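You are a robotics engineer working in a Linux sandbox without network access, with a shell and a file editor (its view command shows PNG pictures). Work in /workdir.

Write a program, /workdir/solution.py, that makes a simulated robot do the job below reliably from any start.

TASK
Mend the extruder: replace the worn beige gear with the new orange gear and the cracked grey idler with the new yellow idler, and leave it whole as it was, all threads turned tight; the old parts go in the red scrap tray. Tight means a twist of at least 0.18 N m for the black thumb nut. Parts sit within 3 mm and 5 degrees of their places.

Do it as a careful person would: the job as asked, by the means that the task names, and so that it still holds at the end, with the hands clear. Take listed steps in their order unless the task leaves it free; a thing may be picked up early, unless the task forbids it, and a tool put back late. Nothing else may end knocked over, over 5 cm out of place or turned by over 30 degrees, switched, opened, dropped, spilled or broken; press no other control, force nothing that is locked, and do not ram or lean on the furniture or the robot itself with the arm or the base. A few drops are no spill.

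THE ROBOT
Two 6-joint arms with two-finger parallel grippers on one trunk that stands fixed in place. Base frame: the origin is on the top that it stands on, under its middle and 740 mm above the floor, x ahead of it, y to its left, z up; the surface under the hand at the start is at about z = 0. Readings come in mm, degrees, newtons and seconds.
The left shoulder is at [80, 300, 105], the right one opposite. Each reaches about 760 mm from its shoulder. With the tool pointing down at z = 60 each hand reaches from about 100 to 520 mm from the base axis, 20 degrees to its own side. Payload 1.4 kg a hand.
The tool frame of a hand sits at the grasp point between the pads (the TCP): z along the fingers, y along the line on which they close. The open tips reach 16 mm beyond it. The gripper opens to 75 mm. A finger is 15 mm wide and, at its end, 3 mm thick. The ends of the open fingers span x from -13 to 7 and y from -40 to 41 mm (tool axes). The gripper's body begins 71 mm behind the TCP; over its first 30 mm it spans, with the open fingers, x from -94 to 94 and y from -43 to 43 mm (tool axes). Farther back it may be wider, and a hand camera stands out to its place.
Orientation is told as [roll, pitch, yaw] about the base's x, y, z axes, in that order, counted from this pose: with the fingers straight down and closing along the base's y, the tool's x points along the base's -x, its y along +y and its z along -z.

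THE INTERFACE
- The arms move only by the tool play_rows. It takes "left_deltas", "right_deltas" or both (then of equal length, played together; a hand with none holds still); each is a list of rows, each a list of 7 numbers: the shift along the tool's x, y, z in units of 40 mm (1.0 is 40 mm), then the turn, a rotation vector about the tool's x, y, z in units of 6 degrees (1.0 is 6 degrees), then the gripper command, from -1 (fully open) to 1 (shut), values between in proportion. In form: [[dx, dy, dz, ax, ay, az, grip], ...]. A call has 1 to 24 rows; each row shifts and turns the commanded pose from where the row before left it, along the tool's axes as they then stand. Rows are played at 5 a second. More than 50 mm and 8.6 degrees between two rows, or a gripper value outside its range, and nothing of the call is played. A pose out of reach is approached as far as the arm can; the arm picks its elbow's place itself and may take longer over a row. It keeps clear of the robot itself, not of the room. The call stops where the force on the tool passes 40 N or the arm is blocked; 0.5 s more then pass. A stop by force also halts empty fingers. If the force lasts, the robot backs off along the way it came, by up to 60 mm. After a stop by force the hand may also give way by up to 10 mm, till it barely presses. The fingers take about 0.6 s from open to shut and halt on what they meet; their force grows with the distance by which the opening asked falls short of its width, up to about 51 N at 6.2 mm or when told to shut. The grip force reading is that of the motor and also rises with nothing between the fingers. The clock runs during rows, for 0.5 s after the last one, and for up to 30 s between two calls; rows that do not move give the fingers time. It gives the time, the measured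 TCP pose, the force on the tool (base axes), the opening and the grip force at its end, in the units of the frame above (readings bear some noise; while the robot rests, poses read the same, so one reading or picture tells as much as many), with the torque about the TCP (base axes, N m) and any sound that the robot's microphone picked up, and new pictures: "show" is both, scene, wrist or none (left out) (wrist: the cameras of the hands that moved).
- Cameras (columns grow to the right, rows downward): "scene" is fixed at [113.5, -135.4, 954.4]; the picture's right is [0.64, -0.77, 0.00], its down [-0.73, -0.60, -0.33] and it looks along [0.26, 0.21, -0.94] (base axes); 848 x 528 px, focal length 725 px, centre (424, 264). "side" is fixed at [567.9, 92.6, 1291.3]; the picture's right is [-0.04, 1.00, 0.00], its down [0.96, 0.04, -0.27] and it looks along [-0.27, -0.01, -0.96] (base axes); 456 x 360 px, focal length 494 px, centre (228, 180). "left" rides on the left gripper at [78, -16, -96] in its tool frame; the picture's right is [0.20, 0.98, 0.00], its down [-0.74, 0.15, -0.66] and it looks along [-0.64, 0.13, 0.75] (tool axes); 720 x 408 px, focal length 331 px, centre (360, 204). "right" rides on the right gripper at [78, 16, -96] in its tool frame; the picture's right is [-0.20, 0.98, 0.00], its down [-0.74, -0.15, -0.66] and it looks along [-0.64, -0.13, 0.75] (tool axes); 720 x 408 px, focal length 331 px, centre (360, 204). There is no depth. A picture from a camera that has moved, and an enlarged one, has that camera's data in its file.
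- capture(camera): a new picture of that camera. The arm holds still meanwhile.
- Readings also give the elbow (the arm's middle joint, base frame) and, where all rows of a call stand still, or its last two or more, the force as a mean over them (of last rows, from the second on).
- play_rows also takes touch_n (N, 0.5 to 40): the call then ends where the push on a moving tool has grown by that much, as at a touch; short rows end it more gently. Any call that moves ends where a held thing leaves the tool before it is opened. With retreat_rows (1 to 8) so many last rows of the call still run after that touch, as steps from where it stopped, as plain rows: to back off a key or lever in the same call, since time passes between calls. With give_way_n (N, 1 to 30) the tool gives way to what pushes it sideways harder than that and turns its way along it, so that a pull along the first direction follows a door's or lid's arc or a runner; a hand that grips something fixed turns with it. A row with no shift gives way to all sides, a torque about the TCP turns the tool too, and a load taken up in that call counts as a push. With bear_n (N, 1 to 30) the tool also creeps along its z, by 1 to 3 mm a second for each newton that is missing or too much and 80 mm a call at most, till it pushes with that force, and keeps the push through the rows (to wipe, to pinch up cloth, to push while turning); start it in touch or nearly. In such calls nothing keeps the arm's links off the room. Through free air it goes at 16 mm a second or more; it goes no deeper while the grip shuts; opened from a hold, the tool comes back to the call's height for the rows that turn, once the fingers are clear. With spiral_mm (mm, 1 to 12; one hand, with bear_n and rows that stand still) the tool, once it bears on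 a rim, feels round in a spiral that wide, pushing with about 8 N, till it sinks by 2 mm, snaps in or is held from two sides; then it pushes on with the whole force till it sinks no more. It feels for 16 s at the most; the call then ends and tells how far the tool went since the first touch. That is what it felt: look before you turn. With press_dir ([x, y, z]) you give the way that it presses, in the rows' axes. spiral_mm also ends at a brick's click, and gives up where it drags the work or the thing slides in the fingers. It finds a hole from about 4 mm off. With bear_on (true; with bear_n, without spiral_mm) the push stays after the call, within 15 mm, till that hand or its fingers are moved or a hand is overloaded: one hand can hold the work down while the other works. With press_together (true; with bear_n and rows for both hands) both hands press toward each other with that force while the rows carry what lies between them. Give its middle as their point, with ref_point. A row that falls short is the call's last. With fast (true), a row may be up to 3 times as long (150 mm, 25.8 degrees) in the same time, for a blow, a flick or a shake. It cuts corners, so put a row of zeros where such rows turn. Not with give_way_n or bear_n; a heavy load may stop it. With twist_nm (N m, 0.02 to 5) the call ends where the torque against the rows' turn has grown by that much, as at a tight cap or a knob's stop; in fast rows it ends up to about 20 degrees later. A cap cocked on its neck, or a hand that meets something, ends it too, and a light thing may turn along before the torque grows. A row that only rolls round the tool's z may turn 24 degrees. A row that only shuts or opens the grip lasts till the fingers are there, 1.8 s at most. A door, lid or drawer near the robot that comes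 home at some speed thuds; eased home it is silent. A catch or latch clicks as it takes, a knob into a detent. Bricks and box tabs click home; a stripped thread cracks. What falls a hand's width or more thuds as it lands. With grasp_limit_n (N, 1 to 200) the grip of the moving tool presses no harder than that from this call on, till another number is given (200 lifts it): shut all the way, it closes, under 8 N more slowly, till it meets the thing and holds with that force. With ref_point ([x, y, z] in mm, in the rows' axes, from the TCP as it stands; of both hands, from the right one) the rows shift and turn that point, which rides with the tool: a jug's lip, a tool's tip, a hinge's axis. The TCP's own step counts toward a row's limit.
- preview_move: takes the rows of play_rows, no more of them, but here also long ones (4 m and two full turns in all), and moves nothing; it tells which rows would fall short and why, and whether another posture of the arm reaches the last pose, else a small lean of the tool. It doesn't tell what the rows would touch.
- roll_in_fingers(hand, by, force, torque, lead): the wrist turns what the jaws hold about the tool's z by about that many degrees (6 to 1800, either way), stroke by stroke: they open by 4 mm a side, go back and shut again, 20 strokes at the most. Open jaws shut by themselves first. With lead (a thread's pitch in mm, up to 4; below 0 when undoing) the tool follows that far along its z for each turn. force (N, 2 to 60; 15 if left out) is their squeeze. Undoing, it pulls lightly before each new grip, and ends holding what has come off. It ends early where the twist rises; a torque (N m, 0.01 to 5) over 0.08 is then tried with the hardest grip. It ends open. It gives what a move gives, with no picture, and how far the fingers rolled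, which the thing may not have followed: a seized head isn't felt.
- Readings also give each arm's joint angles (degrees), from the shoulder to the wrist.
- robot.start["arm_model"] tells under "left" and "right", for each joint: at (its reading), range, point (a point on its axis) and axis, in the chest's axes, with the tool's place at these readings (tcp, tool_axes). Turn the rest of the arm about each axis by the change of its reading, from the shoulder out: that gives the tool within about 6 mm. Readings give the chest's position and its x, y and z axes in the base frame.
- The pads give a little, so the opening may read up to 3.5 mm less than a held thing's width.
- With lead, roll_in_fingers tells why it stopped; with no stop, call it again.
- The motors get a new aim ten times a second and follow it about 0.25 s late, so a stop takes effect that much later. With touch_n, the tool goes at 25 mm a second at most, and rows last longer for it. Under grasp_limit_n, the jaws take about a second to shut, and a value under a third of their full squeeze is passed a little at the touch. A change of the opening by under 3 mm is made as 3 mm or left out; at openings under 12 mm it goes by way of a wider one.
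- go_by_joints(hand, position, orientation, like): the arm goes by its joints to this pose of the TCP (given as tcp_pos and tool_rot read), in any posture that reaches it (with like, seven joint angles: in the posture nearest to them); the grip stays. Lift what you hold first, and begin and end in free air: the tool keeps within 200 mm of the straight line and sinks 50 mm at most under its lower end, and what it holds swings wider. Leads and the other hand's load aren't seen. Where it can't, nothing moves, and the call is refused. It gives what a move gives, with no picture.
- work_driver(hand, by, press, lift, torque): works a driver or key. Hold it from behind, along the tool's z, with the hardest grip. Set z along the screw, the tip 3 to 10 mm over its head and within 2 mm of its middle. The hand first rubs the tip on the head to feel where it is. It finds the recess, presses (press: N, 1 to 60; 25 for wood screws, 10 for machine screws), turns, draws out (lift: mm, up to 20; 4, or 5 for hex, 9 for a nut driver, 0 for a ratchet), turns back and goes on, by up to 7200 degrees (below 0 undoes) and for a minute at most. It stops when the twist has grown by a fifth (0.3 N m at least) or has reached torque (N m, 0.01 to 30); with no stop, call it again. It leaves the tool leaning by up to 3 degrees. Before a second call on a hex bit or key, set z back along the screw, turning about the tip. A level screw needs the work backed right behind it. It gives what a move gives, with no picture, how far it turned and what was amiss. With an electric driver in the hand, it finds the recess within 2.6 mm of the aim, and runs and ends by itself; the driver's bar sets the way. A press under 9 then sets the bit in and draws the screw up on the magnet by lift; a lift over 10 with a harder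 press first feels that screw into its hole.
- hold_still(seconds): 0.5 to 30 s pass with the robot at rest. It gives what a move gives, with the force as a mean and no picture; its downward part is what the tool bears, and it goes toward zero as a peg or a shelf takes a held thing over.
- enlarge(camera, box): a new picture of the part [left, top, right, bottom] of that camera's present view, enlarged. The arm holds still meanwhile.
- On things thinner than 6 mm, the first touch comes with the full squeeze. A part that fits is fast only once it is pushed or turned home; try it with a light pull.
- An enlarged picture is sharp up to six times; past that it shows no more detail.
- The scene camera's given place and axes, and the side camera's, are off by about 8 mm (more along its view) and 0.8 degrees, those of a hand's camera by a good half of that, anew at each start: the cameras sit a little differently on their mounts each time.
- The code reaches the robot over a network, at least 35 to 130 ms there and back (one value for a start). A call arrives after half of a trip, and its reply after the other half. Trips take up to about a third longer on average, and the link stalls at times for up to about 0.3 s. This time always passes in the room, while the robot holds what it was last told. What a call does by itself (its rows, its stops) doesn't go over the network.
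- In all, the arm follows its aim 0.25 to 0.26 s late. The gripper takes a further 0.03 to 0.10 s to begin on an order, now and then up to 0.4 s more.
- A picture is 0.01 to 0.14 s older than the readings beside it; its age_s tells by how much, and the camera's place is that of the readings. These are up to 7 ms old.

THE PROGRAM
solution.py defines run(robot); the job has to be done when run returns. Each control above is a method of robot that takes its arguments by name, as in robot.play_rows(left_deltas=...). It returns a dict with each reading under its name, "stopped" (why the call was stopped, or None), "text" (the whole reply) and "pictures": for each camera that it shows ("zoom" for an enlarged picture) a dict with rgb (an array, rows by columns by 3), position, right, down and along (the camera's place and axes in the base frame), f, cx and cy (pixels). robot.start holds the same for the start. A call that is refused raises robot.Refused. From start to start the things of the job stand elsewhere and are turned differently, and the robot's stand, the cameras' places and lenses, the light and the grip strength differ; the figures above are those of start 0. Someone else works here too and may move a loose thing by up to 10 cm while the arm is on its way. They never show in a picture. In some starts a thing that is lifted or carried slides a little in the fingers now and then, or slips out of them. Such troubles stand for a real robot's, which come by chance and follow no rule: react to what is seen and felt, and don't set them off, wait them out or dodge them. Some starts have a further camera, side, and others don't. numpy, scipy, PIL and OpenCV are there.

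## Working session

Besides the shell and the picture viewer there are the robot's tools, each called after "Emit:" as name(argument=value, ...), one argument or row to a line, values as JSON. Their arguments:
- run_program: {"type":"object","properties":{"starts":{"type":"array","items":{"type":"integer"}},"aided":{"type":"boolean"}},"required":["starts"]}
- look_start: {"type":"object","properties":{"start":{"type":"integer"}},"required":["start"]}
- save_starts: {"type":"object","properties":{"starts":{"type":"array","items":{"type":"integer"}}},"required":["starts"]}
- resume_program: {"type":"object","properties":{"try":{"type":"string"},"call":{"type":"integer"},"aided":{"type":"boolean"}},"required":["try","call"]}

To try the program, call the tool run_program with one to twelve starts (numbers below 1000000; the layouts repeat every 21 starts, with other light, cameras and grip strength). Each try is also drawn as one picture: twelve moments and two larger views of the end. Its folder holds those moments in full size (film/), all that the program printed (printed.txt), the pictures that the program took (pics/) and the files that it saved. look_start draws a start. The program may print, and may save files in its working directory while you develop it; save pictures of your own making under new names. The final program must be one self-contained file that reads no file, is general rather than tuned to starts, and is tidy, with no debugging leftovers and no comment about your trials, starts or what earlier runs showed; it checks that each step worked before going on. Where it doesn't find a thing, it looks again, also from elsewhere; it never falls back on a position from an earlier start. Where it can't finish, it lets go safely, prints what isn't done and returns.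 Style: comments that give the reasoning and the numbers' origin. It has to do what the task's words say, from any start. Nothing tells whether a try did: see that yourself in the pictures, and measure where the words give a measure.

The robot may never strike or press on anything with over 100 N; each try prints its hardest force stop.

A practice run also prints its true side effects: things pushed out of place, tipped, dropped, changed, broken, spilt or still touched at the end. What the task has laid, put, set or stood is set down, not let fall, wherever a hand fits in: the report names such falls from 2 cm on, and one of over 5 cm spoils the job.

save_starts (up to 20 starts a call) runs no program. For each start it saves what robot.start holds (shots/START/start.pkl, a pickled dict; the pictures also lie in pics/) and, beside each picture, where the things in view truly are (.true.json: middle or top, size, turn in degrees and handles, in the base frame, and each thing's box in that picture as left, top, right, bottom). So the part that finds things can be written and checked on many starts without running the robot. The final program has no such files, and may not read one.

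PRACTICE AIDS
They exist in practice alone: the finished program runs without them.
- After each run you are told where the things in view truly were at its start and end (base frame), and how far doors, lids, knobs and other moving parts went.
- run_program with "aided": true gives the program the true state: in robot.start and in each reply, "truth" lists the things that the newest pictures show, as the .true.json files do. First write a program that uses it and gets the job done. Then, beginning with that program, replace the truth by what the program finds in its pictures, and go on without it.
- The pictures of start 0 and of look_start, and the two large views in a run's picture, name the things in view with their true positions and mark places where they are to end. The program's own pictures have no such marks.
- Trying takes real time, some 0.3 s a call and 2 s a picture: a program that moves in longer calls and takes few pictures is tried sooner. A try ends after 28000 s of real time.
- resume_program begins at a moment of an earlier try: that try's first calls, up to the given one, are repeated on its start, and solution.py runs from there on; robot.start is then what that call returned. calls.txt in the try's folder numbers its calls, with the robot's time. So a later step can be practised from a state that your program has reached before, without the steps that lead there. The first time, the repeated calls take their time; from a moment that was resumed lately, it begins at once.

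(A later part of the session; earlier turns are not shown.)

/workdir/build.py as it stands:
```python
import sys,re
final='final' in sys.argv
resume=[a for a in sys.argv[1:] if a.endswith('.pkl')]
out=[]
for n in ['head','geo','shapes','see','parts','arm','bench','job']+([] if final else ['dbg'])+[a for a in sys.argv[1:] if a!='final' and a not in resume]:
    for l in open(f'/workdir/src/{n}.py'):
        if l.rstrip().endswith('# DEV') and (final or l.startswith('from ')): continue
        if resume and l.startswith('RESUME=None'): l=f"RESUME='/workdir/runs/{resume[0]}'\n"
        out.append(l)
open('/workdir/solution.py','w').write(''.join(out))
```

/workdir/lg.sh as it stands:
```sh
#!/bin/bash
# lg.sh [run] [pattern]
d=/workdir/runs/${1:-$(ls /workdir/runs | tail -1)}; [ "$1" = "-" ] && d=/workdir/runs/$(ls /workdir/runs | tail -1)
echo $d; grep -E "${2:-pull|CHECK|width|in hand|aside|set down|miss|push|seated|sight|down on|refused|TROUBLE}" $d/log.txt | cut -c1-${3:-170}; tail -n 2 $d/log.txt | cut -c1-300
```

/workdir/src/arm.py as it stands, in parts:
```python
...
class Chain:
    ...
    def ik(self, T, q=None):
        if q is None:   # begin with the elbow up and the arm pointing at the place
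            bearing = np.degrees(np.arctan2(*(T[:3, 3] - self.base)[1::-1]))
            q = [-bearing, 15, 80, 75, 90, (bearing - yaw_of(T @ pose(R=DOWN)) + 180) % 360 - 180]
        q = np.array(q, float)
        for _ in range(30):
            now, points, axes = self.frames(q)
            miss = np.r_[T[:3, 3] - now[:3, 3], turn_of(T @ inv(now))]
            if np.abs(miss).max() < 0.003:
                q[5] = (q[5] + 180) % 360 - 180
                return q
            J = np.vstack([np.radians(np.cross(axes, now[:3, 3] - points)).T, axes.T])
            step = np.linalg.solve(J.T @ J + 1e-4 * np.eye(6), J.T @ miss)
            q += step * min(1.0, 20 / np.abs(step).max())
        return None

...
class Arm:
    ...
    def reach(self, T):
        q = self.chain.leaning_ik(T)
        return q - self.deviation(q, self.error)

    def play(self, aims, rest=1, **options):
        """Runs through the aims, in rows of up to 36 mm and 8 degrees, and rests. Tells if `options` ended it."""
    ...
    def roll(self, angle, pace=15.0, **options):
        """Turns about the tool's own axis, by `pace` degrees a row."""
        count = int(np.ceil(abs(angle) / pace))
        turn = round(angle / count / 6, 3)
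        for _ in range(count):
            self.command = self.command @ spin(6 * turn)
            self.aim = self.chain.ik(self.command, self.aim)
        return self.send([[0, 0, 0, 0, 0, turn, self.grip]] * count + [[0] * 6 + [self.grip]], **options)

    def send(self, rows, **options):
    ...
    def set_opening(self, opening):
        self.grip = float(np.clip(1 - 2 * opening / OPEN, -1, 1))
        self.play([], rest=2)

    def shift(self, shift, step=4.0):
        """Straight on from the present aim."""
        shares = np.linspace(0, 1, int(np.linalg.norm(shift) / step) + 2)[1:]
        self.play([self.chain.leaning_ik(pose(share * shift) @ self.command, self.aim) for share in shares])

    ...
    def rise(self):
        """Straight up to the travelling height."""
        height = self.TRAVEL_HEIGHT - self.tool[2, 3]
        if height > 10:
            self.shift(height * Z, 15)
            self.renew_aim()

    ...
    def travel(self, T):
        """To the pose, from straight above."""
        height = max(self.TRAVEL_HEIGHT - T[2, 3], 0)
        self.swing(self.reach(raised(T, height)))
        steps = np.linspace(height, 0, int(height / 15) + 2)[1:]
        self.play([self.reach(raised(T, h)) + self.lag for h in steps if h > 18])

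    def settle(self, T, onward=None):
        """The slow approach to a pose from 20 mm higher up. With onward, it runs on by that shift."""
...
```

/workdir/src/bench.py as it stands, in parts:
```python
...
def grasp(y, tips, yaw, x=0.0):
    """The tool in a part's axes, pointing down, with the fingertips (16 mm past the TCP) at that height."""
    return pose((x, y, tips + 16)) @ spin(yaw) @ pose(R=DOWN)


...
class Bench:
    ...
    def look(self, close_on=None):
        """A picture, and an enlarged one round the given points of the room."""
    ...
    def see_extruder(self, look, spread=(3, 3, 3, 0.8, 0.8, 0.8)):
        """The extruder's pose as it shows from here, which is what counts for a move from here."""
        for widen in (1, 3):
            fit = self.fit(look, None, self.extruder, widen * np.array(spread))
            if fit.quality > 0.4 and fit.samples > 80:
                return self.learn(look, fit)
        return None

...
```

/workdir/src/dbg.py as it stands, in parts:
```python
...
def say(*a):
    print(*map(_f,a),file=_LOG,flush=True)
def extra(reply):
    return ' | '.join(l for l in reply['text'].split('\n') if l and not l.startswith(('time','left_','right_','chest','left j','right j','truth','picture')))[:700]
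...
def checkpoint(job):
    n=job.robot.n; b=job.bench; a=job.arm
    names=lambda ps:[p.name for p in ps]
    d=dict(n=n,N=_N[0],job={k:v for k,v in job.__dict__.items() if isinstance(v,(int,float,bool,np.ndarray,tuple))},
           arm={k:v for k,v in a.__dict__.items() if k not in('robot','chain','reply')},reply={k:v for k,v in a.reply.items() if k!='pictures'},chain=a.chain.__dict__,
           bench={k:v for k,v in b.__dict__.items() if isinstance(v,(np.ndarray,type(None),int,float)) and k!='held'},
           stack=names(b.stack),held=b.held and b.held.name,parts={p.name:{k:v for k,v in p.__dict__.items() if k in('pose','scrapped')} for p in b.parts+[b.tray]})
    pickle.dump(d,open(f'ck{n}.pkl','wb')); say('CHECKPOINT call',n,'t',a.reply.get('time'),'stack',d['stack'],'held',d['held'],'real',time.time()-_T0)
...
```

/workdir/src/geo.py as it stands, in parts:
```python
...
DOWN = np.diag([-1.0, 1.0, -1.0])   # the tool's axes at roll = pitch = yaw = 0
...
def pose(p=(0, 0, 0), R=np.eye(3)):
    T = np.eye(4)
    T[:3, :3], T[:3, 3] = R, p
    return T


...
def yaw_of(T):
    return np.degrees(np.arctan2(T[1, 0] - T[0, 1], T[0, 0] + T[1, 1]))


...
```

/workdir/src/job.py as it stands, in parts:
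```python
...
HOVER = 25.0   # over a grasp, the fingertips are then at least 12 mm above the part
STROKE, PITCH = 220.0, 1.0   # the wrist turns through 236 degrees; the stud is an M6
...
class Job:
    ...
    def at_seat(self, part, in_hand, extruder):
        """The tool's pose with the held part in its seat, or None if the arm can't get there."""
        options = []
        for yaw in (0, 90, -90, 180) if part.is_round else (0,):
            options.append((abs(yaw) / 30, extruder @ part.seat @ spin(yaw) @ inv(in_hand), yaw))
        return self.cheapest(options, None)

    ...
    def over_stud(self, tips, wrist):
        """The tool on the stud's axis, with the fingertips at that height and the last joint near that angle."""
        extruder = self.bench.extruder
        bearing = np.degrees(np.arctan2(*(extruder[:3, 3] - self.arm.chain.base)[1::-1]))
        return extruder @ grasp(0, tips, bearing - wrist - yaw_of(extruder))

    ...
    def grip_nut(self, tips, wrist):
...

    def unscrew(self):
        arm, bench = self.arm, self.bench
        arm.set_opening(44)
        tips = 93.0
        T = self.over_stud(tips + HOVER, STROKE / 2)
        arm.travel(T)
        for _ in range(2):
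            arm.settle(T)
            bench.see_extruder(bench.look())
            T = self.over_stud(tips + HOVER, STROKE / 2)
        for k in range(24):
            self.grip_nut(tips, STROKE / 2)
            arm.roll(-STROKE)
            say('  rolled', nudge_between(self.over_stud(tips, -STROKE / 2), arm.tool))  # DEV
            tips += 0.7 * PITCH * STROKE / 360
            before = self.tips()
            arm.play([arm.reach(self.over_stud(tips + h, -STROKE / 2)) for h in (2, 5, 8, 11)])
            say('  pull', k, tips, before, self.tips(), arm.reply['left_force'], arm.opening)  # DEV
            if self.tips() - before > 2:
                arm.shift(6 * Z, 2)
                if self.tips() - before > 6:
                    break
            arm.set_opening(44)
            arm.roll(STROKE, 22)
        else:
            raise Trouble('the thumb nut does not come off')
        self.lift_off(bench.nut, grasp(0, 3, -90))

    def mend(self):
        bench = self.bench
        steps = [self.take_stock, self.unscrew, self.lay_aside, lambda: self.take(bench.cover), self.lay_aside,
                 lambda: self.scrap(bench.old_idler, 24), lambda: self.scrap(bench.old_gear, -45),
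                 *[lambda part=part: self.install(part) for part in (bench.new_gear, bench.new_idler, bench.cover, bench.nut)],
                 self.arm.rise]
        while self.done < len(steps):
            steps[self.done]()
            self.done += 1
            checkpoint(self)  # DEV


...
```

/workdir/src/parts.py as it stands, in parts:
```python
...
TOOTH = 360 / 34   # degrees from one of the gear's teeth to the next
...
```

```bash
cd /workdir && python3 - <<'EOF'
p='src/job.py'; s=open(p).read()
s=s.replace("""        for yaw in (0, 90, -90, 180) if part.is_round else (0,):
            options""","""        for yaw in TOOTH * np.array([0, 8, -8, 17]) + TOOTH / 2 if part.is_round else (0,):
            options""")
open(p,'w').write(s)
EOF
python3 build.py 015_start0/ck209.pkl
```

```text
(no output)
```

Emit:
resume_program(
  try="015_start0",
  call=209,
)

```text
start 0: the program ran to its end; ended at 650 s after 210 calls; force stops 0; side effects: none; picture: runs/016_start0/film.png
truly, at the start (base frame, mm): orange gear middle [329.0, 250.0, 24.0], turned 66.0 degrees; yellow idler middle [376.0, 65.0, 6.0], turned 178.0 degrees; extruder cover middle [280.0, 70.0, 84.0], turned -90.0 degrees; black thumb nut middle [280.0, 80.0, 94.0], turned -90.0 degrees; worn beige gear middle [280.0, 80.0, 67.0], turned -90.0 degrees; cracked grey idler middle [280.0, 105.0, 73.0], turned -90.0 degrees; red scrap tray top [295.0, -78.0, 4.0], turned -90.0 degrees; stepper driver middle [340.0, -228.0, 18.0], turned -90.0 degrees; fan bridge middle [425.0, -380.0, 23.0], turned -90.0 degrees; bridge rest middle [425.0, -380.0, 6.0], turned -90.0 degrees; stepper driver middle [290.0, -228.0, 18.0], turned -90.0 degrees; spares board middle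 [291.0, 244.0, 11.0], turned -95.0 degrees; stepper driver middle [340.0, -176.0, 18.0], turned -90.0 degrees; driver holder middle [290.0, -202.0, 6.0], turned -90.0 degrees; stepper driver middle [290.0, -176.0, 18.0], turned -90.0 degrees; controller leaflet middle [579.0, -380.0, 133.0], turned -90.0 degrees
truly, at the end (base frame, mm): orange gear middle [280.0, 80.0, 67.0], turned 69.0 degrees; yellow idler middle [280.0, 105.0, 73.0], turned -90.0 degrees; extruder cover middle [280.0, 70.0, 84.0], turned -90.0 degrees; black thumb nut middle [280.0, 80.0, 100.0], turned -122.0 degrees; worn beige gear middle [249.0, -79.0, 16.0], turned -149.0 degrees; cracked grey idler middle [311.0, -73.0, 10.0], turned -89.0 degrees; red scrap tray top [295.0, -78.0, 4.0], turned -90.0 degrees; motor pinion middle [280.0, 45.0, 60.0], turned to 0.0 degrees (shut 0.0, open 360.0); stepper driver middle [340.0, -228.0, 18.0], turned -90.0 degrees; fan bridge middle [425.0, -380.0, 23.0], turned -90.0 degrees; bridge rest middle [425.0, -380.0, 6.0], turned -90.0 degrees; stepper driver middle [290.0, -228.0, 18.0], turned -90.0 degrees; stepper driver middle [340.0, -176.0, 18.0], turned -90.0 degrees; driver holder middle [290.0, -202.0, 6.0], turned -90.0 degrees; stepper driver middle [290.0, -176.0, 18.0], turned -90.0 degrees; controller leaflet middle [579.0, -380.0, 133.0], turned -90.0 degrees
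truly, parts that move: motor pinion turns from 0 (shut) to 360 (open) degrees: 0 at the start, 0 to 0 on the way, 0 at the end
```

```bash
cd /workdir; ./lg.sh - "LOOK|fit .* (new|cover|thumb)|CHECK|width|in hand|aside|set down|miss|push|seated|sight|down on|refused" 130
```

```text
/workdir/runs/016_start0
LOOK 26 t 393.90 tcp [330.68 251.63 137.5 ]
  fit 26 new gear q 0.85 n 177 match 0.97 area 4162 [-0.26  3.71  9.45 -0.36  0.23  1.38]
down on new gear 0.75 [325.95 251.83  13.45] (np.float64(1.3814426995449072), np.float64(0.42558038061992753))
LOOK 27 t 402.40 tcp [325.71 250.93  67.41]
  fit 27 new gear q 0.78 n 526 match 0.93 area 6332 [ 0.93 -1.26 -2.12  0.49  0.24 -1.47]
  hover miss [ 0.25 -1.18 -2.57 -0.05 -0.27  1.39]
LOOK 28 t 405.30 tcp [325.83 251.    64.01]
  fit 28 new gear q 0.77 n 516 match 0.94 area 6380 [ 0.21 -0.14  0.04  0.14  0.45  0.05]
  hover miss [ 0.43 -1.17  0.87  0.02 -0.07 -0.16]
  grasp miss [ 0.21  0.82 -1.3   0.03 -0.16  0.04]
  width 19.00
LOOK 29 t 416.80 tcp [323.78 251.73 155.07]
  fit 29 new gear q 0.65 n 426 match 0.90 area 6131 [-0.01 -0.7  -1.4   0.44  0.45 -2.61]
  in hand new gear [-0.6  -0.08 29.9 ] [ 0.46  0.43 -0.04]
LOOK 30 t 423.50 tcp [280.    81.72 135.43]
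  fit 30 new gear q 0.65 n 426 match 0.91 area 6140 [ 0.    0.03  0.05 -0.11 -0.12  0.01]
  in hand new gear [-0.6  -0.05 29.84] [ 0.33  0.32 -0.05]
  line miss [ 2.03  0.25  0.43 -0.23  0.01  0.28]
LOOK 31 t 426.50 tcp [277.23  80.74 134.2 ]
  fit 31 new gear q 0.60 n 426 match 0.92 area 6137 [ 0.01  0.   -0.01  0.07  0.03  2.63]
  in hand new gear [-0.58 -0.05 29.85] [ 0.36  0.39 -0.04]
  line miss [-0.88 -0.46 -0.63  0.23 -0.09 -0.17]
LOOK 32 t 429.50 tcp [279.48  82.47 135.96]
  fit 32 new gear q 0.63 n 435 match 0.91 area 6139 [-0.   -0.02 -0.04 -0.13 -0.13 -2.6 ]
  in hand new gear [-0.63 -0.02 29.89] [ 0.23  0.26 -0.09]
  line miss [ 1.46  1.11  1.06 -0.08  0.03 -0.02]
LOOK 33 t 432.50 tcp [277.1   80.19 134.82]
  fit 33 new gear q 0.64 n 423 match 0.91 area 6139 [-0.    0.01  0.03  0.03  0.07 -0.02]
  in hand new gear [-0.61 -0.04 29.86] [ 0.3   0.3  -0.07]
  line miss [-1.05 -0.92 -0.06  0.17 -0.09 -0.2 ]
LOOK 34 t 435.40 tcp [278.18  81.5  133.39]
  fit 34 new gear q 0.62 n 426 match 0.92 area 6139 [ 0.01 -0.01  0.    0.    0.01  0.01]
  in hand new gear [-0.62 -0.03 29.86] [ 0.32  0.3  -0.08]
  line miss [ 0.    0.1  -1.76  0.16  0.03  0.16]
  push 38 35.65 [ -0.08  -0.21 -35.65   0.13   0.27   0.04] [1.7, -0.9, 2.0]
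  push 30 27.74 [ -0.13  -0.2  -27.74   0.13   0.27   0.04] [2.1, -1.1, 2.1]
  push 22 21.23 [ -0.71   0.16 -21.23   0.03   0.07   0.04] [2.3, 0.4, 2.1]
  push 14 14.54 [ -0.66   0.07 -14.53  -0.07  -0.04   0.04] [1.6, -0.7, 1.9]
  push 6 7.13 [-0.82  0.27 -7.13 -0.17 -0.14  0.04] [0.5, 0.2, 2.7]
  push -2 -0.37 [-0.84 -0.02  0.37 -0.17 -0.14  0.04] [0.4, 0.7, 3.4]
  push -4 -0.47 [-0.76  0.18  0.48 -0.17 -0.14 -0.06] [0.9, -0.5, 3.8]
LOOK 35 t 449.50 tcp [278.43  80.74  84.64]
  fit 35 new gear q 0.47 n 357 match 0.92 area 5769 [ 0.44 -0.68 -0.06 -0.6   1.45 -1.91]
  in hand new gear [-1.42  0.11 29.92] [ 1.75 -0.33 -0.81]
  seated [ 0.28 -0.96 -0.36 -0.89  1.17  5.98]
LOOK 36 t 453.60 tcp [275.42  85.15  96.11]
CHECKPOINT call 264 t 453.60 stack ['new gear'] held None real 129.93
LOOK 37 t 464.10 tcp [378.02  67.29 137.39]
  fit 37 new idler q 0.96 n 221 match 0.91 area 2599 [ 3.12 -1.93 -9.22  0.22 -3.76 -0.76]
  fit 37 new idler q 0.74 n 237 match 0.89 area 2505 [-2.58  1.77 -9.55  0.46  4.21 -0.63]
  fit 37 new idler q 0.75 n 237 match 0.89 area 2504 [-1.14  0.21 -9.6   0.06  4.25 14.34]
  fit 37 new idler q 0.96 n 221 match 0.90 area 2599 [ 2.62 -0.69 -9.11  0.65 -3.37 14.12]
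down on new idler 0.81 [378.32  64.52  -5.18] (np.float64(-90.76504480833678), np.float64(3.7682120442302045))
LOOK 38 t 474.70 tcp [377.83  50.16  37.68]
  fit 38 new idler q 0.78 n 464 match 0.88 area 5933 [ 0.21  0.93  4.5   0.71  4.67 -0.85]
  hover miss [ 2.08 -1.09  5.7  -0.26 -3.59 -0.56]
LOOK 39 t 477.70 tcp [378.09  48.14  44.1 ]
  fit 39 new idler q 0.78 n 466 match 0.91 area 5536 [-0.08 -0.19 -0.48  1.3   0.87 -0.08]
  hover miss [-0.1  -0.7  -1.09  0.32 -0.17 -0.39]
  grasp miss [-0.91  0.79 -2.99 -0.38 -0.08  0.2 ]
  width 15.00
LOOK 40 t 489.50 tcp [377.45  49.51 146.6 ]
  fit 40 new idler q 0.78 n 394 match 0.75 area 6942 [-0.84 -0.3  -2.69  0.67  1.12  0.13]
  in hand new idler [17.98 -0.22 21.63] [ 0.35  1.41 89.86]
LOOK 41 t 496.40 tcp [298.68 112.55 115.84]
  fit 41 new idler q 0.85 n 394 match 0.97 area 6907 [ 0.09  0.06 -0.3   0.03 -0.16 -0.12]
  in hand new idler [17.86 -0.16 21.92] [ 0.2   1.3  89.99]
  line miss [ 2.34  2.27 -1.41  0.82  0.51 -0.24]
LOOK 42 t 499.30 tcp [296.2  111.48 115.8 ]
  fit 42 new idler q 0.87 n 394 match 0.97 area 6907 [ 0.    0.02 -0.03  0.03  0.02 -0.03]
  in hand new idler [17.86 -0.13 21.95] [ 0.19  1.34 90.02]
  line miss [ 0.12  1.21 -2.1   0.17 -0.1  -0.29]
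LOOK 43 t 502.20 tcp [295.63 109.43 117.5 ]
  fit 43 new idler q 0.86 n 394 match 0.97 area 6906 [-0.    0.02 -0.02  0.13  0.07 -0.02]
  in hand new idler [17.87 -0.09 21.96] [ 0.14  1.5  90.03]
  line miss [-0.43 -1.48 -0.56 -0.08  0.04  0.29]
LOOK 44 t 505.10 tcp [296.22 110.4  119.44]
  fit 44 new idler q 0.86 n 394 match 0.97 area 6893 [-0.01  0.    0.04  0.01 -0.03 -0.03]
  in hand new idler [17.88 -0.09 21.92] [ 0.12  1.49 90.07]
  line miss [ 0.25 -0.33  1.65  0.01 -0.09 -0.41]
  push 17 18.18 [ -0.54  -0.69 -18.16  -0.01  -0.11  -0.29] [1.6, 0.3, 2.0]
  push 9 11.78 [ -0.25  -0.58 -11.77  -0.01  -0.11  -0.29] [-0.5, 0.1, 2.2]
  push 1 5.28 [-0.06 -0.48 -5.27  0.1  -0.31 -0.29] [1.1, -0.5, 3.3]
  push -4 1.67 [-0.21 -0.42 -1.66  0.2  -0.31 -0.29] [0.9, 0.0, 4.4]
LOOK 45 t 513.90 tcp [296.19 110.43  90.46]
  fit 45 new idler q 0.85 n 350 match 0.97 area 5930 [ 0.03  0.06  0.08  0.33 -0.56  0.01]
  in hand new idler [17.78  0.01 21.81] [-0.58  1.31 90.07]
  seated [-0.06 -0.16  1.66  0.15 -0.99  0.28]
LOOK 46 t 518.00 tcp [291.44 113.96 101.98]
CHECKPOINT call 313 t 518.00 stack ['new gear', 'new idler'] held None real 183.30
LOOK 47 t 528.60 tcp [ 79.17 110.81 133.91]
  fit 47 cover q 0.96 n 247 match 0.98 area 7638 [ 2.99 -3.32 -3.9  -2.96 -1.08 -1.01]
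  fit 47 cover q 0.95 n 247 match 0.98 area 7612 [  0.74  -3.58  -3.97  -3.09  -1.01 -15.98]
  fit 47 cover q 0.96 n 247 match 0.98 area 7592 [ 5.05 -2.94 -4.12 -2.99 -2.29 14.02]
  fit 47 cover q 0.29 n 274 match 0.68 area 7400 [ -1.96  -1.88  -4.38  -7.8    5.46 -12.2 ]
down on cover 0.92 [ 71.15 118.1   -0.67] (np.float64(59.02937255239345), np.float64(3.7600130970584154))
LOOK 48 t 538.20 tcp [ 59.85 122.38  42.22]
  fit 48 cover q 0.91 n 620 match 0.97 area 13158 [-1.87 -0.22  3.98  3.67  2.77  0.96]
  hover miss [ 2.62  0.42  4.16 -1.72 -3.13  0.98]
LOOK 49 t 541.30 tcp [ 62.68 120.95  45.69]
  fit 49 cover q 0.89 n 622 match 0.96 area 13325 [ 0.14  0.3  -0.37  0.38  0.69 -0.03]
  hover miss [-0.87  0.49  0.38 -0.23  0.05  0.06]
  grasp miss [ 0.81 -0.49 -0.57  0.08 -0.05 -0.04]
  width 27.20
LOOK 50 t 552.90 tcp [ 60.54 126.17 155.75]
  fit 50 cover q 0.87 n 438 match 0.89 area 15399 [-0.07 -1.2  -0.86  0.36  1.28 -0.11]
  in hand cover [-10.18  -0.14  18.29] [1.28 0.36 0.11]
LOOK 51 t 559.40 tcp [278.24  91.17 124.61]
  fit 51 cover q 0.70 n 438 match 0.73 area 15428 [-0.02  0.14  0.27  0.12  0.15  0.11]
  in hand cover [-10.04  -0.18  18.  ] [ 1.43  0.48 -0.  ]
  line miss [0.15 0.71 1.67 0.05 0.23 0.31]
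LOOK 52 t 562.30 tcp [278.24  90.99 120.3 ]
  fit 52 cover q 0.69 n 438 match 0.74 area 15445 [ 0.03  0.02 -0.11  0.2  -0.07  0.07]
  in hand cover [-10.    -0.16  18.07] [ 1.35  0.68 -0.07]
  line miss [ 0.09  0.78 -2.97  0.14  0.18 -0.08]
LOOK 53 t 565.20 tcp [278.52  90.69 121.98]
  fit 53 cover q 0.69 n 438 match 0.74 area 15438 [-0.06 -0.01  0.15 -0.23  0.11 -0.1 ]
  in hand cover [-10.03  -0.2   17.96] [1.46 0.45 0.02]
  line miss [ 0.35  0.44 -0.91 -0.14  0.22 -0.22]
  push 13 21.59 [ -1.77  -0.76 -21.59  -0.71   0.14   0.02] [3.1, -3.2, 9.2]
LOOK 54 t 569.10 tcp [276.86  88.69 119.49]
  fit 54 cover q 0.69 n 438 match 0.74 area 15454 [ 0.03  0.03 -0.13  0.24 -0.14  0.08]
  in hand cover [-9.99 -0.18 18.06] [ 1.32  0.69 -0.05]
  seated [-0.98 -1.57 21.62  0.47 -0.8   0.04]
LOOK 55 t 577.50 tcp [277.79  90.83 123.97]
  fit 55 cover q 0.71 n 438 match 0.73 area 15429 [-0.02 -0.04  0.1  -0.19  0.12 -0.09]
  in hand cover [-10.04  -0.18  17.99] [1.44 0.5  0.03]
  line miss [-0.09  0.19  1.03 -0.09 -0.02 -0.01]
  push 13 15.30 [ -1.27   0.53 -15.28  -0.22  -0.29  -0.  ] [0.6, 0.4, 2.2]
  push 5 7.31 [-0.39  0.48 -7.3  -0.32 -0.19 -0.  ] [1.1, -0.1, 3.6]
  push -3 1.11 [-0.33  0.17 -1.1  -0.32 -0.09  0.  ] [1.4, -0.4, 3.7]
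  push -4 1.01 [-0.43  0.07 -1.   -0.32 -0.09  0.  ] [1.2, 0.3, 3.5]
LOOK 56 t 586.00 tcp [277.93  90.19  98.96]
  fit 56 cover q 0.74 n 390 match 0.76 area 14172 [ 0.03 -0.1  -0.29  0.03 -0.35  0.05]
  in hand cover [-10.13  -0.14  18.27] [ 1.09  0.54 -0.02]
  seated [-0.13  0.23  0.95 -0.15 -0.82  0.07]
LOOK 57 t 590.00 tcp [275.    92.63 112.34]
CHECKPOINT call 370 t 590.00 stack ['new gear', 'new idler', 'cover'] held None real 248.71
LOOK 58 t 599.00 tcp [178.99  70.9  132.48]
  fit 58 thumb nut q 1.00 n 97 match 1.00 area 1215 [-0.14 -1.35 -2.2  -1.79 -0.2   0.29]
down on thumb nut 0.94 [179.46  72.69   1.8 ] (np.float64(0.2945300084967276), np.float64(1.7973820324227654))
LOOK 59 t 608.10 tcp [179.86  72.75  49.81]
  fit 59 thumb nut q 0.87 n 194 match 0.90 area 2192 [ 0.57 -0.9   0.39  2.16  1.8   0.01]
  hover miss [ 0.88 -0.03 -3.6  -1.62 -2.12 -0.02]
LOOK 60 t 610.90 tcp [179.38  71.41  46.74]
  fit 60 thumb nut q 0.88 n 192 match 0.99 area 2266 [ 0.09 -0.12  0.31  0.73  0.47  0.  ]
  hover miss [-0.48  0.18 -0.21 -0.04 -0.18  0.05]
  grasp miss [-0.32 -0.56 -0.9  -0.15  0.12 -0.05]
  width 24.50
LOOK 61 t 622.70 tcp [177.58  76.43 155.55]
  fit 61 thumb nut q 0.92 n 158 match 1.00 area 2764 [ 0.   -0.14 -1.58  0.26  0.64  0.  ]
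  in hand thumb nut [-0.11 -0.07 20.58] [ 0.64  0.26 -0.  ]
LOOK 62 t 629.00 tcp [278.38  79.58 126.26]
  fit 62 thumb nut q 0.91 n 156 match 1.00 area 2763 [ 0.03 -0.16 -0.26 -0.07  0.19  0.  ]
  in hand thumb nut [-0.28 -0.06 20.83] [ 0.83  0.19 -0.  ]
  line miss [ 0.46 -1.15  0.66 -0.09  0.02  0.1 ]
LOOK 63 t 631.90 tcp [277.99  81.68 123.5 ]
  fit 63 thumb nut q 0.93 n 158 match 1.00 area 2764 [-0.01  0.16  0.18  0.23 -0.02  0.  ]
  in hand thumb nut [-0.09 -0.07 20.65] [ 0.81  0.42 -0.  ]
  line miss [-0.    1.38 -2.19  0.84  0.05 -0.13]
LOOK 64 t 634.80 tcp [277.39  80.48 121.56]
  fit 64 thumb nut q 0.94 n 158 match 1.00 area 2762 [-0.   -0.01 -0.01  0.04  0.03  0.  ]
  in hand thumb nut [-0.1  -0.07 20.66] [ 0.84  0.46 -0.  ]
  line miss [-0.77 -0.02 -4.65  0.55  0.35  0.14]
LOOK 65 t 637.70 tcp [277.79  80.68 126.73]
  fit 65 thumb nut q 0.92 n 156 match 1.00 area 2762 [ 0.02 -0.01 -0.   -0.04  0.01  0.  ]
  in hand thumb nut [-0.12 -0.05 20.67] [ 0.85  0.42 -0.  ]
  line miss [-0.1   0.04  0.72 -0.02 -0.03 -0.12]
  push 5 5.72 [-0.67  0.48 -5.71 -0.44  0.08 -0.08] [1.6, -1.5, 1.5]
  push -3 5.32 [-0.77  0.57 -5.31 -0.64 -0.23 -0.09] [3.9, -4.9, 9.8]
LOOK 66 t 643.40 tcp [278.5   79.96 114.3 ]
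  fit 66 thumb nut q 0.90 n 156 match 1.00 area 2730 [-0.02 -0.14 -0.27  1.15  0.42  0.  ]
  in hand thumb nut [-0.12 -0.12 20.93] [1.27 1.57 0.01]
  seated [ 0.33 -0.31  5.74  0.83 -0.19  5.4 ]
LOOK 67 t 647.90 tcp [275.4   84.36 124.67]
CHECKPOINT call 417 t 647.90 stack ['new gear', 'new idler', 'cover', 'thumb nut'] held None real 295.68
CHECKPOINT call 419 t 650.40 stack ['new gear', 'new idler', 'cover', 'thumb nut'] held None real 296.77
  resync [-0.29 -0.91  0.99 -0.43 -0.2  -0.47] None 
CHECKPOINT call 419 t 650.40 stack ['new gear', 'new idler', 'cover', 'thumb nut'] held None real 296.77
```

```bash
cd /workdir && cat > src/exp.py <<'EOF'
def tighten(self):
    arm, bench = self.arm, self.bench
    def truth():
        r=self.robot.capture(camera='left'); return [{k:v for k,v in t.items() if k not in('box','size')} for t in r.get('truth', []) if 'black thumb' in t['name']]
    arm.set_opening(44)
    tips=97.5
    T = self.over_stud(tips + HOVER, -STROKE / 2)
    arm.travel(T)
    for _ in range(2):
        arm.settle(T); bench.see_extruder(bench.look()); T = self.over_stud(tips + HOVER, -STROKE / 2)
    arm.send([[0]*6+[arm.grip]],grasp_limit_n=14)
    for k in range(16):
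        self.grip_nut(tips, -STROKE / 2)
        say('  grip',arm.opening,arm.reply['left_grasp_force'],arm.reply['left_ft_torque'])
        if k==0: arm.shift(-7*Z)
        st=arm.roll(STROKE, 12, twist_nm=0.2)
        say('  screw', k, st, self.tips(), arm.q[5], arm.reply['left_ft_torque'], extra(arm.reply))
        tips=max(93,tips-0.6)
        arm.set_opening(44)
        say('  TRUTH',truth())
        wrist=arm.aim[5]
        arm.shift(11*Z)
        if st and k>3: break
        arm.roll(-102-wrist, 22)
    checkpoint(self)
    for lim in (14,25,200):
        arm.send([[0]*6+[arm.grip]],grasp_limit_n=lim)
        arm.play([arm.reach(self.over_stud(tips+12,0))]) if abs(arm.aim[5])<30 else arm.roll(-arm.aim[5],22)
        self.grip_nut(tips, 0)
        say('  grip',lim,arm.opening,arm.reply['left_grasp_force'],arm.reply['left_ft_torque'])
        for j in range(10):
            arm.roll(1.0 if lim>100 else 1.5,1.0)
            say('  wind',j,arm.q[5],arm.q[5]-arm.aim[5],arm.reply['left_ft_torque'],arm.reply['left_force'],extra(arm.reply))
            if abs(arm.reply['left_ft_torque'][2])>0.9: break
        arm.set_opening(44); say('  TRUTH',truth()); arm.shift(11*Z)
    arm.rise()
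Job.mend=tighten
EOF
python3 build.py 016_start0/ck419.pkl exp
```

```text
(no output)
```

Emit:
resume_program(
  try="016_start0",
  call=419,
  aided=true,
)

```text
start 0: the program crashed; ended at 682 s after 19 calls; force stops 0; side effects: none; picture: runs/017_start0/film.png
truly, at the start (base frame, mm): orange gear middle [329.0, 250.0, 24.0], turned 66.0 degrees; yellow idler middle [376.0, 65.0, 6.0], turned 178.0 degrees; extruder cover middle [280.0, 70.0, 84.0], turned -90.0 degrees; black thumb nut middle [280.0, 80.0, 94.0], turned -90.0 degrees; worn beige gear middle [280.0, 80.0, 67.0], turned -90.0 degrees; cracked grey idler middle [280.0, 105.0, 73.0], turned -90.0 degrees; red scrap tray top [295.0, -78.0, 4.0], turned -90.0 degrees; stepper driver middle [340.0, -228.0, 18.0], turned -90.0 degrees; fan bridge middle [425.0, -380.0, 23.0], turned -90.0 degrees; bridge rest middle [425.0, -380.0, 6.0], turned -90.0 degrees; stepper driver middle [290.0, -228.0, 18.0], turned -90.0 degrees; spares board middle [291.0, 244.0, 11.0], turned -95.0 degrees; stepper driver middle [340.0, -176.0, 18.0], turned -90.0 degrees; driver holder middle [290.0, -202.0, 6.0], turned -90.0 degrees; stepper driver middle [290.0, -176.0, 18.0], turned -90.0 degrees; controller leaflet middle [579.0, -380.0, 133.0], turned -90.0 degrees
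truly, at the end (base frame, mm): orange gear middle [280.0, 80.0, 67.0], turned 69.0 degrees; yellow idler middle [280.0, 105.0, 73.0], turned -90.0 degrees; extruder cover middle [280.0, 70.0, 84.0], turned -90.0 degrees; black thumb nut middle [280.0, 80.0, 100.0], turned 19.0 degrees; worn beige gear middle [249.0, -79.0, 16.0], turned -149.0 degrees; cracked grey idler middle [311.0, -73.0, 10.0], turned -89.0 degrees; red scrap tray top [295.0, -78.0, 4.0], turned -90.0 degrees; motor pinion middle [280.0, 45.0, 60.0], turned to 0.0 degrees (shut 0.0, open 360.0); stepper driver middle [340.0, -228.0, 18.0], turned -90.0 degrees; fan bridge middle [425.0, -380.0, 23.0], turned -90.0 degrees; bridge rest middle [425.0, -380.0, 6.0], turned -90.0 degrees; stepper driver middle [290.0, -228.0, 18.0], turned -90.0 degrees; stepper driver middle [340.0, -176.0, 18.0], turned -90.0 degrees; driver holder middle [290.0, -202.0, 6.0], turned -90.0 degrees; stepper driver middle [290.0, -176.0, 18.0], turned -90.0 degrees; red scrap tray middle [295.0, -78.0, 12.0], turned -90.0 degrees
truly, parts that move: motor pinion turns from 0 (shut) to 360 (open) degrees: 0 at the start, 0 to 0 on the way, 0 at the end
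Traceback (most recent call last):
  File "solution.py", line 1394, in run
    _run(r)
    ~~~~^^^
  File "solution.py", line 1335, in run
    job.mend()
    ~~~~~~~~^^
  File "solution.py", line 1407, in tighten
    self.grip_nut(tips, -STROKE / 2)
    ~~~~~~~~~~~~~^^^^^^^^^^^^^^^^^^^
  File "solution.py", line 1285, in grip_nut
    arm.settle(self.over_stud(tips + 12, wrist), onward=-12 * Z)
    ~~~~~~~~~~^^^^^^^^^^^^^^^^^^^^^^^^^^^^^^^^^^^^^^^^^^^^^^^^^^
  File "solution.py", line 668, in settle
    self.play(aims)
    ~~~~~~~~~^^^^^^
  File "solution.py", line 585, in play
    return self.send(rows + [[0] * 6 + [self.grip]] * rest, **options)
           ~~~~~~~~~^^^^^^^^^^^^^^^^^^^^^^^^^^^^^^^^^^^^^^^^^^^^^^^^^^
  File "solution.py", line 598, in send
    reply = self.robot.play_rows(left_deltas=rows[first:first + 24], **options)
  File "solution.py", line 1363, in g
    r=f(**k); s.n+=1; return r
Refused: row 1 steps farther than a row can; nothing moved
```

```bash
cd /workdir; ./lg.sh - "grip|screw|TRUTH|wind|CHECK|refused" 250
```

```text
/workdir/runs/017_start0
  grip 25.20 11.80 [-0.05, 0.03, -0.02]
  screw 0 False 95.15 -100.95 [-0.11, 0.0, 0.11] 
  TRUTH [{'name': 'black thumb nut', 'centre': [280.0, 80.0, 100.0], 'yaw': 19.0, 'tilt': 0, 'foot_top_z': [93.0, 106.0]}]
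  play 2 [ 0.08 -0.03  0.84 -0.34  0.57  0.62] [0.0, 2.6, -1.8] 0.06 44.20 None 
  resync [ 0.08 -0.03  0.84 -0.34  0.57  0.62] None 
```

```bash
cd /workdir && python3 - <<'EOF'
p='src/arm.py'; s=open(p).read()
s=s.replace("(bearing - yaw_of(T @ pose(R=DOWN)) + 180) % 360 - 180]","(yaw_of(T @ pose(R=DOWN)) - bearing + 180) % 360 - 180]")
s=s.replace('''"""Turns about the tool's own axis, by `pace` degrees a row."""''','''"""Turns about the tool's own axis, anticlockwise as seen from above, by `pace` degrees a row."""''')
s=s.replace("turn = round(angle / count / 6, 3)","turn = round(-angle / count / 6, 3)")
open(p,'w').write(s)
p='src/job.py'; s=open(p).read()
s=s.replace("grasp(0, tips, bearing - wrist - yaw_of(extruder))","grasp(0, tips, bearing + wrist - yaw_of(extruder))")
a=s.index("    def unscrew"); b=s.index("    def mend")
u=s[a:b].replace("-STROKE","@@").replace("STROKE / 2","-STROKE / 2").replace("roll(STROKE","roll(-STROKE").replace("@@","STROKE")
s=s[:a]+u+s[b:]
open(p,'w').write(s); print(u)
p='src/exp.py'; s=open(p).read()
s=s.replace("-STROKE / 2","STROKE / 2").replace("roll(STROKE","roll(-STROKE").replace("roll(-102-wrist","roll((102-wrist)*1.08").replace("arm.roll(1.0 if lim>100 else 1.5,1.0)","arm.roll(-1.0 if lim>100 else -1.5,1.0)")
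open(p,'w').write(s)
EOF
python3 build.py 016_start0/ck419.pkl exp
```

```text
    def unscrew(self):
        arm, bench = self.arm, self.bench
        arm.set_opening(44)
        tips = 93.0
        T = self.over_stud(tips + HOVER, -STROKE / 2)
        arm.travel(T)
        for _ in range(2):
            arm.settle(T)
            bench.see_extruder(bench.look())
            T = self.over_stud(tips + HOVER, -STROKE / 2)
        for k in range(24):
            self.grip_nut(tips, -STROKE / 2)
            arm.roll(STROKE)
            say('  rolled', nudge_between(self.over_stud(tips, STROKE / 2), arm.tool))  # DEV
            tips += 0.7 * PITCH * STROKE / 360
            before = self.tips()
            arm.play([arm.reach(self.over_stud(tips + h, STROKE / 2)) for h in (2, 5, 8, 11)])
            say('  pull', k, tips, before, self.tips(), arm.reply['left_force'], arm.opening)  # DEV
            if self.tips() - before > 2:
                arm.shift(6 * Z, 2)
                if self.tips() - before > 6:
                    break
            arm.set_opening(44)
            arm.roll(-STROKE, 22)
        else:
            raise Trouble('the thumb nut does not come off')
        self.lift_off(bench.nut, grasp(0, 3, -90))
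```

Emit:
resume_program(
  try="016_start0",
  call=419,
  aided=true,
)

```text
start 0: the program ran to its end; ended at 901 s after 144 calls; force stops 0; side effects: none; picture: runs/018_start0/film.png
truly, at the start (base frame, mm): orange gear middle [329.0, 250.0, 24.0], turned 66.0 degrees; yellow idler middle [376.0, 65.0, 6.0], turned 178.0 degrees; extruder cover middle [280.0, 70.0, 84.0], turned -90.0 degrees; black thumb nut middle [280.0, 80.0, 94.0], turned -90.0 degrees; worn beige gear middle [280.0, 80.0, 67.0], turned -90.0 degrees; cracked grey idler middle [280.0, 105.0, 73.0], turned -90.0 degrees; red scrap tray top [295.0, -78.0, 4.0], turned -90.0 degrees; stepper driver middle [340.0, -228.0, 18.0], turned -90.0 degrees; fan bridge middle [425.0, -380.0, 23.0], turned -90.0 degrees; bridge rest middle [425.0, -380.0, 6.0], turned -90.0 degrees; stepper driver middle [290.0, -228.0, 18.0], turned -90.0 degrees; spares board middle [291.0, 244.0, 11.0], turned -95.0 degrees; stepper driver middle [340.0, -176.0, 18.0], turned -90.0 degrees; driver holder middle [290.0, -202.0, 6.0], turned -90.0 degrees; stepper driver middle [290.0, -176.0, 18.0], turned -90.0 degrees; controller leaflet middle [579.0, -380.0, 133.0], turned -90.0 degrees
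truly, at the end (base frame, mm): orange gear middle [280.0, 80.0, 67.0], turned 69.0 degrees; yellow idler middle [280.0, 105.0, 73.0], turned -90.0 degrees; extruder cover middle [280.0, 70.0, 84.0], turned -90.0 degrees; black thumb nut middle [280.0, 80.0, 95.0], turned -79.0 degrees; worn beige gear middle [249.0, -79.0, 16.0], turned -149.0 degrees; cracked grey idler middle [311.0, -73.0, 10.0], turned -89.0 degrees; red scrap tray top [295.0, -78.0, 4.0], turned -90.0 degrees; motor pinion middle [280.0, 45.0, 60.0], turned to 0.0 degrees (shut 0.0, open 360.0); stepper driver middle [340.0, -228.0, 18.0], turned -90.0 degrees; fan bridge middle [425.0, -380.0, 23.0], turned -90.0 degrees; bridge rest middle [425.0, -380.0, 6.0], turned -90.0 degrees; stepper driver middle [290.0, -228.0, 18.0], turned -90.0 degrees; stepper driver middle [340.0, -176.0, 18.0], turned -90.0 degrees; driver holder middle [290.0, -202.0, 6.0], turned -90.0 degrees; stepper driver middle [290.0, -176.0, 18.0], turned -90.0 degrees; controller leaflet middle [579.0, -380.0, 133.0], turned -90.0 degrees
truly, parts that move: motor pinion turns from 0 (shut) to 360 (open) degrees: 0 at the start, 0 to 0 on the way, 0 at the end
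```

```bash
cd /workdir; ./lg.sh - "grip|screw|TRUTH|wind|CHECK|refused" 250 | sed "s/'name': 'black thumb nut', //"
```

```text
/workdir/runs/018_start0
  grip 25.20 12.10 [-0.05, 0.04, 0.0]
  screw 0 False 96.54 -101.16 [-0.13, 0.04, 0.1] 
  TRUTH [{'centre': [280.0, 80.0, 100.0], 'yaw': 19.0, 'tilt': 0, 'foot_top_z': [93.0, 106.0]}]
  grip 25.20 11.20 [0.01, 0.03, -0.03]
  screw 1 False 97.22 -100.84 [-0.12, 0.0, 0.08] 
  TRUTH [{'centre': [280.0, 80.0, 99.0], 'yaw': 161.0, 'tilt': 0, 'foot_top_z': [93.0, 106.0]}]
  grip 25.20 14.60 [0.08, 0.05, -0.04]
  screw 2 False 97.02 -100.70 [-0.08, -0.03, 0.07] 
  TRUTH [{'centre': [280.0, 80.0, 99.0], 'yaw': -54.0, 'tilt': 0, 'foot_top_z': [92.0, 105.0]}]
  grip 24.10 13.60 [0.01, 0.02, -0.05]
  screw 3 False 95.83 -100.78 [-0.17, -0.03, 0.08] 
  TRUTH [{'centre': [280.0, 80.0, 98.0], 'yaw': 94.0, 'tilt': 0, 'foot_top_z': [91.0, 104.0]}]
  grip 24.50 8.40 [0.06, -0.04, 0.01]
  screw 4 False 94.34 -100.73 [-0.14, 0.0, 0.09] 
  TRUTH [{'centre': [280.0, 80.0, 97.0], 'yaw': -130.0, 'tilt': 0, 'foot_top_z': [91.0, 104.0]}]
  grip 24.80 9.30 [0.07, -0.04, 0.04]
  screw 5 False 95.03 -100.61 [-0.1, 0.02, 0.09] 
  TRUTH [{'centre': [280.0, 80.0, 97.0], 'yaw': 8.0, 'tilt': 0, 'foot_top_z': [90.0, 103.0]}]
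  grip 25.20 8.80 [0.0, 0.03, -0.02]
  screw 6 False 91.54 -101.08 [-0.12, -0.06, 0.1] 
  TRUTH [{'centre': [280.0, 80.0, 96.0], 'yaw': 148.0, 'tilt': 0, 'foot_top_z': [90.0, 103.0]}]
  grip 25.20 10.70 [0.03, -0.05, 0.01]
  screw 7 False 93.02 -101.01 [-0.17, 0.02, 0.11] 
  TRUTH [{'centre': [280.0, 80.0, 96.0], 'yaw': -72.0, 'tilt': 0, 'foot_top_z': [89.0, 102.0]}]
  grip 25.20 11.00 [0.0, 0.13, -0.08]
  screw 8 False 91.31 -100.93 [-0.15, 0.01, 0.07] 
  TRUTH [{'centre': [280.0, 80.0, 95.0], 'yaw': 71.0, 'tilt': 0, 'foot_top_z': [88.0, 101.0]}]
  grip 25.20 13.60 [0.05, 0.0, -0.03]
  screw 9 True 91.55 -56.77 [0.05, 0.14, -0.04] stopped in row 16 (left hand): the torque grew by the amount asked; the commanded pose is now the measured one
  TRUTH [{'centre': [280.0, 80.0, 95.0], 'yaw': -78.0, 'tilt': 0, 'foot_top_z': [88.0, 101.0]}]
CHECKPOINT call 507 t 831.40 stack ['new gear', 'new idler', 'cover', 'thumb nut'] held None real 135.07
  grip 14 24.80 9.00 [-0.05, 0.06, -0.06]
  wind 0 -0.88 0.70 [0.0, 0.04, 0.04] [-0.3, 1.8, 0.4] 
  wind 1 -2.28 0.61 [-0.09, 0.01, 0.04] [-1.3, 3.9, 0.8] 
  wind 2 -3.62 0.59 [0.03, 0.02, 0.11] [-1.2, 1.0, 2.4] 
  wind 3 -5.13 0.39 [0.01, 0.05, 0.04] [0.7, 0.5, 3.3] 
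  wind 4 -6.19 0.65 [0.01, 0.05, 0.08] [1.1, -0.6, 3.4] 
  wind 5 -7.32 0.84 [0.02, -0.03, 0.02] [0.8, 2.1, -0.1] 
  wind 6 -8.57 0.91 [-0.02, -0.01, 0.15] [2.3, -1.7, 2.4] 
  wind 7 -9.35 1.44 [-0.1, -0.01, 0.18] [1.3, 1.0, 2.5] 
  wind 8 -10.41 1.70 [-0.02, -0.03, 0.24] [1.1, -0.6, 1.7] 
  wind 9 -11.80 1.62 [0.01, 0.04, 0.22] [2.5, -2.1, 2.9] 
  TRUTH [{'centre': [280.0, 80.0, 95.0], 'yaw': -78.0, 'tilt': 0, 'foot_top_z': [88.0, 101.0]}]
  grip 25 24.50 22.50 [0.02, -0.03, -0.06]
  wind 0 -0.83 0.75 [0.1, 0.0, 0.04] [0.0, 1.5, 1.0] 
  wind 1 -1.95 0.95 [-0.02, 0.08, 0.12] [-0.2, 0.4, 1.5] 
  wind 2 -3.36 0.85 [-0.02, 0.07, 0.07] [0.4, 1.3, 2.1] 
  wind 3 -4.85 0.67 [-0.06, 0.04, 0.05] [1.2, 0.1, 2.0] 
  wind 4 -6.63 0.21 [0.05, 0.04, 0.08] [0.5, 0.3, 2.7] 
  wind 5 -7.23 0.93 [-0.11, 0.04, 0.1] [0.1, 0.2, 1.2] 
  wind 6 -8.11 1.36 [0.0, 0.0, 0.19] [2.0, -1.8, 3.6] 
  wind 7 -9.27 1.52 [0.01, 0.0, 0.22] [3.1, -2.2, 4.6] 
  wind 8 -10.15 1.96 [-0.02, -0.04, 0.28] [3.0, -1.7, 3.7] 
  wind 9 -11.02 2.40 [-0.04, -0.01, 0.36] [3.9, -1.5, 4.1] 
  TRUTH [{'centre': [280.0, 80.0, 95.0], 'yaw': -79.0, 'tilt': 0, 'foot_top_z': [88.0, 101.0]}]
  grip 200 24.10 50.80 [0.01, -0.03, -0.1]
  wind 0 -0.84 0.31 [0.01, 0.06, 0.0] [0.4, 1.5, 2.8] 
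  wind 1 -1.01 1.01 [0.01, 0.04, 0.06] [-0.1, 2.3, 3.5] 
  wind 2 -1.54 1.36 [-0.05, 0.06, 0.2] [0.1, 0.7, 1.4] 
  wind 3 -2.50 1.28 [-0.03, 0.06, 0.18] [0.2, 1.4, 1.1] 
  wind 4 -3.48 1.17 [-0.04, 0.04, 0.13] [-0.1, 2.1, 1.7] 
  wind 5 -4.45 1.08 [-0.04, 0.08, 0.12] [0.6, 0.7, 3.0] 
  wind 6 -5.63 0.78 [-0.07, 0.08, 0.08] [2.3, -0.6, 4.0] 
  wind 7 -6.85 0.45 [-0.03, 0.05, 0.04] [1.9, -1.2, 3.4] 
  wind 8 -7.54 0.63 [-0.02, 0.09, 0.05] [1.5, 0.0, 3.4] 
  wind 9 -8.30 0.75 [-0.08, 0.05, 0.14] [1.0, -0.1, 4.1] 
  TRUTH [{'centre': [280.0, 80.0, 95.0], 'yaw': -79.0, 'tilt': 0, 'foot_top_z': [88.0, 101.0]}]
  play 4 [-0.38 -1.2   1.26 -0.66 -0.11  0.23] [-4.2, 6.2, -3.4] 0.03 44.20 None 
  resync [-0.41 -0.91  0.84 -0.24 -0.17  0.2 ] None 
```

```bash
cd /workdir && cat > src/exp.py <<'EOF'
def tighten(self):
    arm, bench = self.arm, self.bench
    def truth():
        r=self.robot.capture(camera='left'); return [{k:v for k,v in t.items() if k in('yaw','foot_top_z')} for t in r.get('truth', []) if 'black thumb' in t['name']]
    tips=93
    arm.send([[0]*6+[arm.grip]],grasp_limit_n=200)
    arm.roll(-arm.aim[5],22)
    for sign,top in ((1,.6),(-1,.45),(1,.8),(-1,1.6)):
        self.grip_nut(tips, 0)
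        say('  grip',sign,arm.opening,arm.reply['left_grasp_force'],arm.reply['left_ft_torque'])
        for j in range(26):
            arm.roll(sign*1.5,1.5)
            say('  wind',j,arm.q[5],arm.q[5]-arm.aim[5],arm.reply['left_ft_torque'][2],arm.opening,extra(arm.reply), truth() if j%4==3 else '')
            if abs(arm.reply['left_ft_torque'][2])>top: break
        arm.set_opening(44); say('  TRUTH',truth()); arm.shift(11*Z)
        if sign>0:
            pass
    arm.rise()
Job.mend=tighten
EOF
python3 build.py 018_start0/ck507.pkl exp
```

```text
(no output)
```

Emit:
resume_program(
  try="018_start0",
  call=507,
  aided=true,
)

```text
start 0: the program ran to its end; ended at 977 s after 156 calls; force stops 0; side effects: none; picture: runs/019_start0/film.png
truly, at the start (base frame, mm): orange gear middle [329.0, 250.0, 24.0], turned 66.0 degrees; yellow idler middle [376.0, 65.0, 6.0], turned 178.0 degrees; extruder cover middle [280.0, 70.0, 84.0], turned -90.0 degrees; black thumb nut middle [280.0, 80.0, 94.0], turned -90.0 degrees; worn beige gear middle [280.0, 80.0, 67.0], turned -90.0 degrees; cracked grey idler middle [280.0, 105.0, 73.0], turned -90.0 degrees; red scrap tray top [295.0, -78.0, 4.0], turned -90.0 degrees; stepper driver middle [340.0, -228.0, 18.0], turned -90.0 degrees; fan bridge middle [425.0, -380.0, 23.0], turned -90.0 degrees; bridge rest middle [425.0, -380.0, 6.0], turned -90.0 degrees; stepper driver middle [290.0, -228.0, 18.0], turned -90.0 degrees; spares board middle [291.0, 244.0, 11.0], turned -95.0 degrees; stepper driver middle [340.0, -176.0, 18.0], turned -90.0 degrees; driver holder middle [290.0, -202.0, 6.0], turned -90.0 degrees; stepper driver middle [290.0, -176.0, 18.0], turned -90.0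 degrees; controller leaflet middle [579.0, -380.0, 133.0], turned -90.0 degrees
truly, at the end (base frame, mm): orange gear middle [280.0, 80.0, 67.0], turned 69.0 degrees; yellow idler middle [280.0, 105.0, 73.0], turned -90.0 degrees; extruder cover middle [280.0, 70.0, 84.0], turned -90.0 degrees; black thumb nut middle [280.0, 80.0, 95.0], turned -63.0 degrees; worn beige gear middle [249.0, -79.0, 16.0], turned -149.0 degrees; cracked grey idler middle [311.0, -73.0, 10.0], turned -89.0 degrees; red scrap tray top [295.0, -78.0, 4.0], turned -90.0 degrees; stepper driver middle [340.0, -228.0, 18.0], turned -90.0 degrees; fan bridge middle [425.0, -380.0, 23.0], turned -90.0 degrees; bridge rest middle [425.0, -380.0, 6.0], turned -90.0 degrees; stepper driver middle [290.0, -228.0, 18.0], turned -90.0 degrees; stepper driver middle [340.0, -176.0, 18.0], turned -90.0 degrees; driver holder middle [290.0, -202.0, 6.0], turned -90.0 degrees; stepper driver middle [290.0, -176.0, 18.0], turned -90.0 degrees; controller leaflet middle [579.0, -380.0, 133.0], turned -90.0 degrees; steel thumb nut middle [235.0, -228.0, 13.0], turned -90.0 degrees
truly, parts that move: motor pinion turns from 0 (shut) to 360 (open) degrees: 0 at the start, 0 to 0 on the way, 0 at the end
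```

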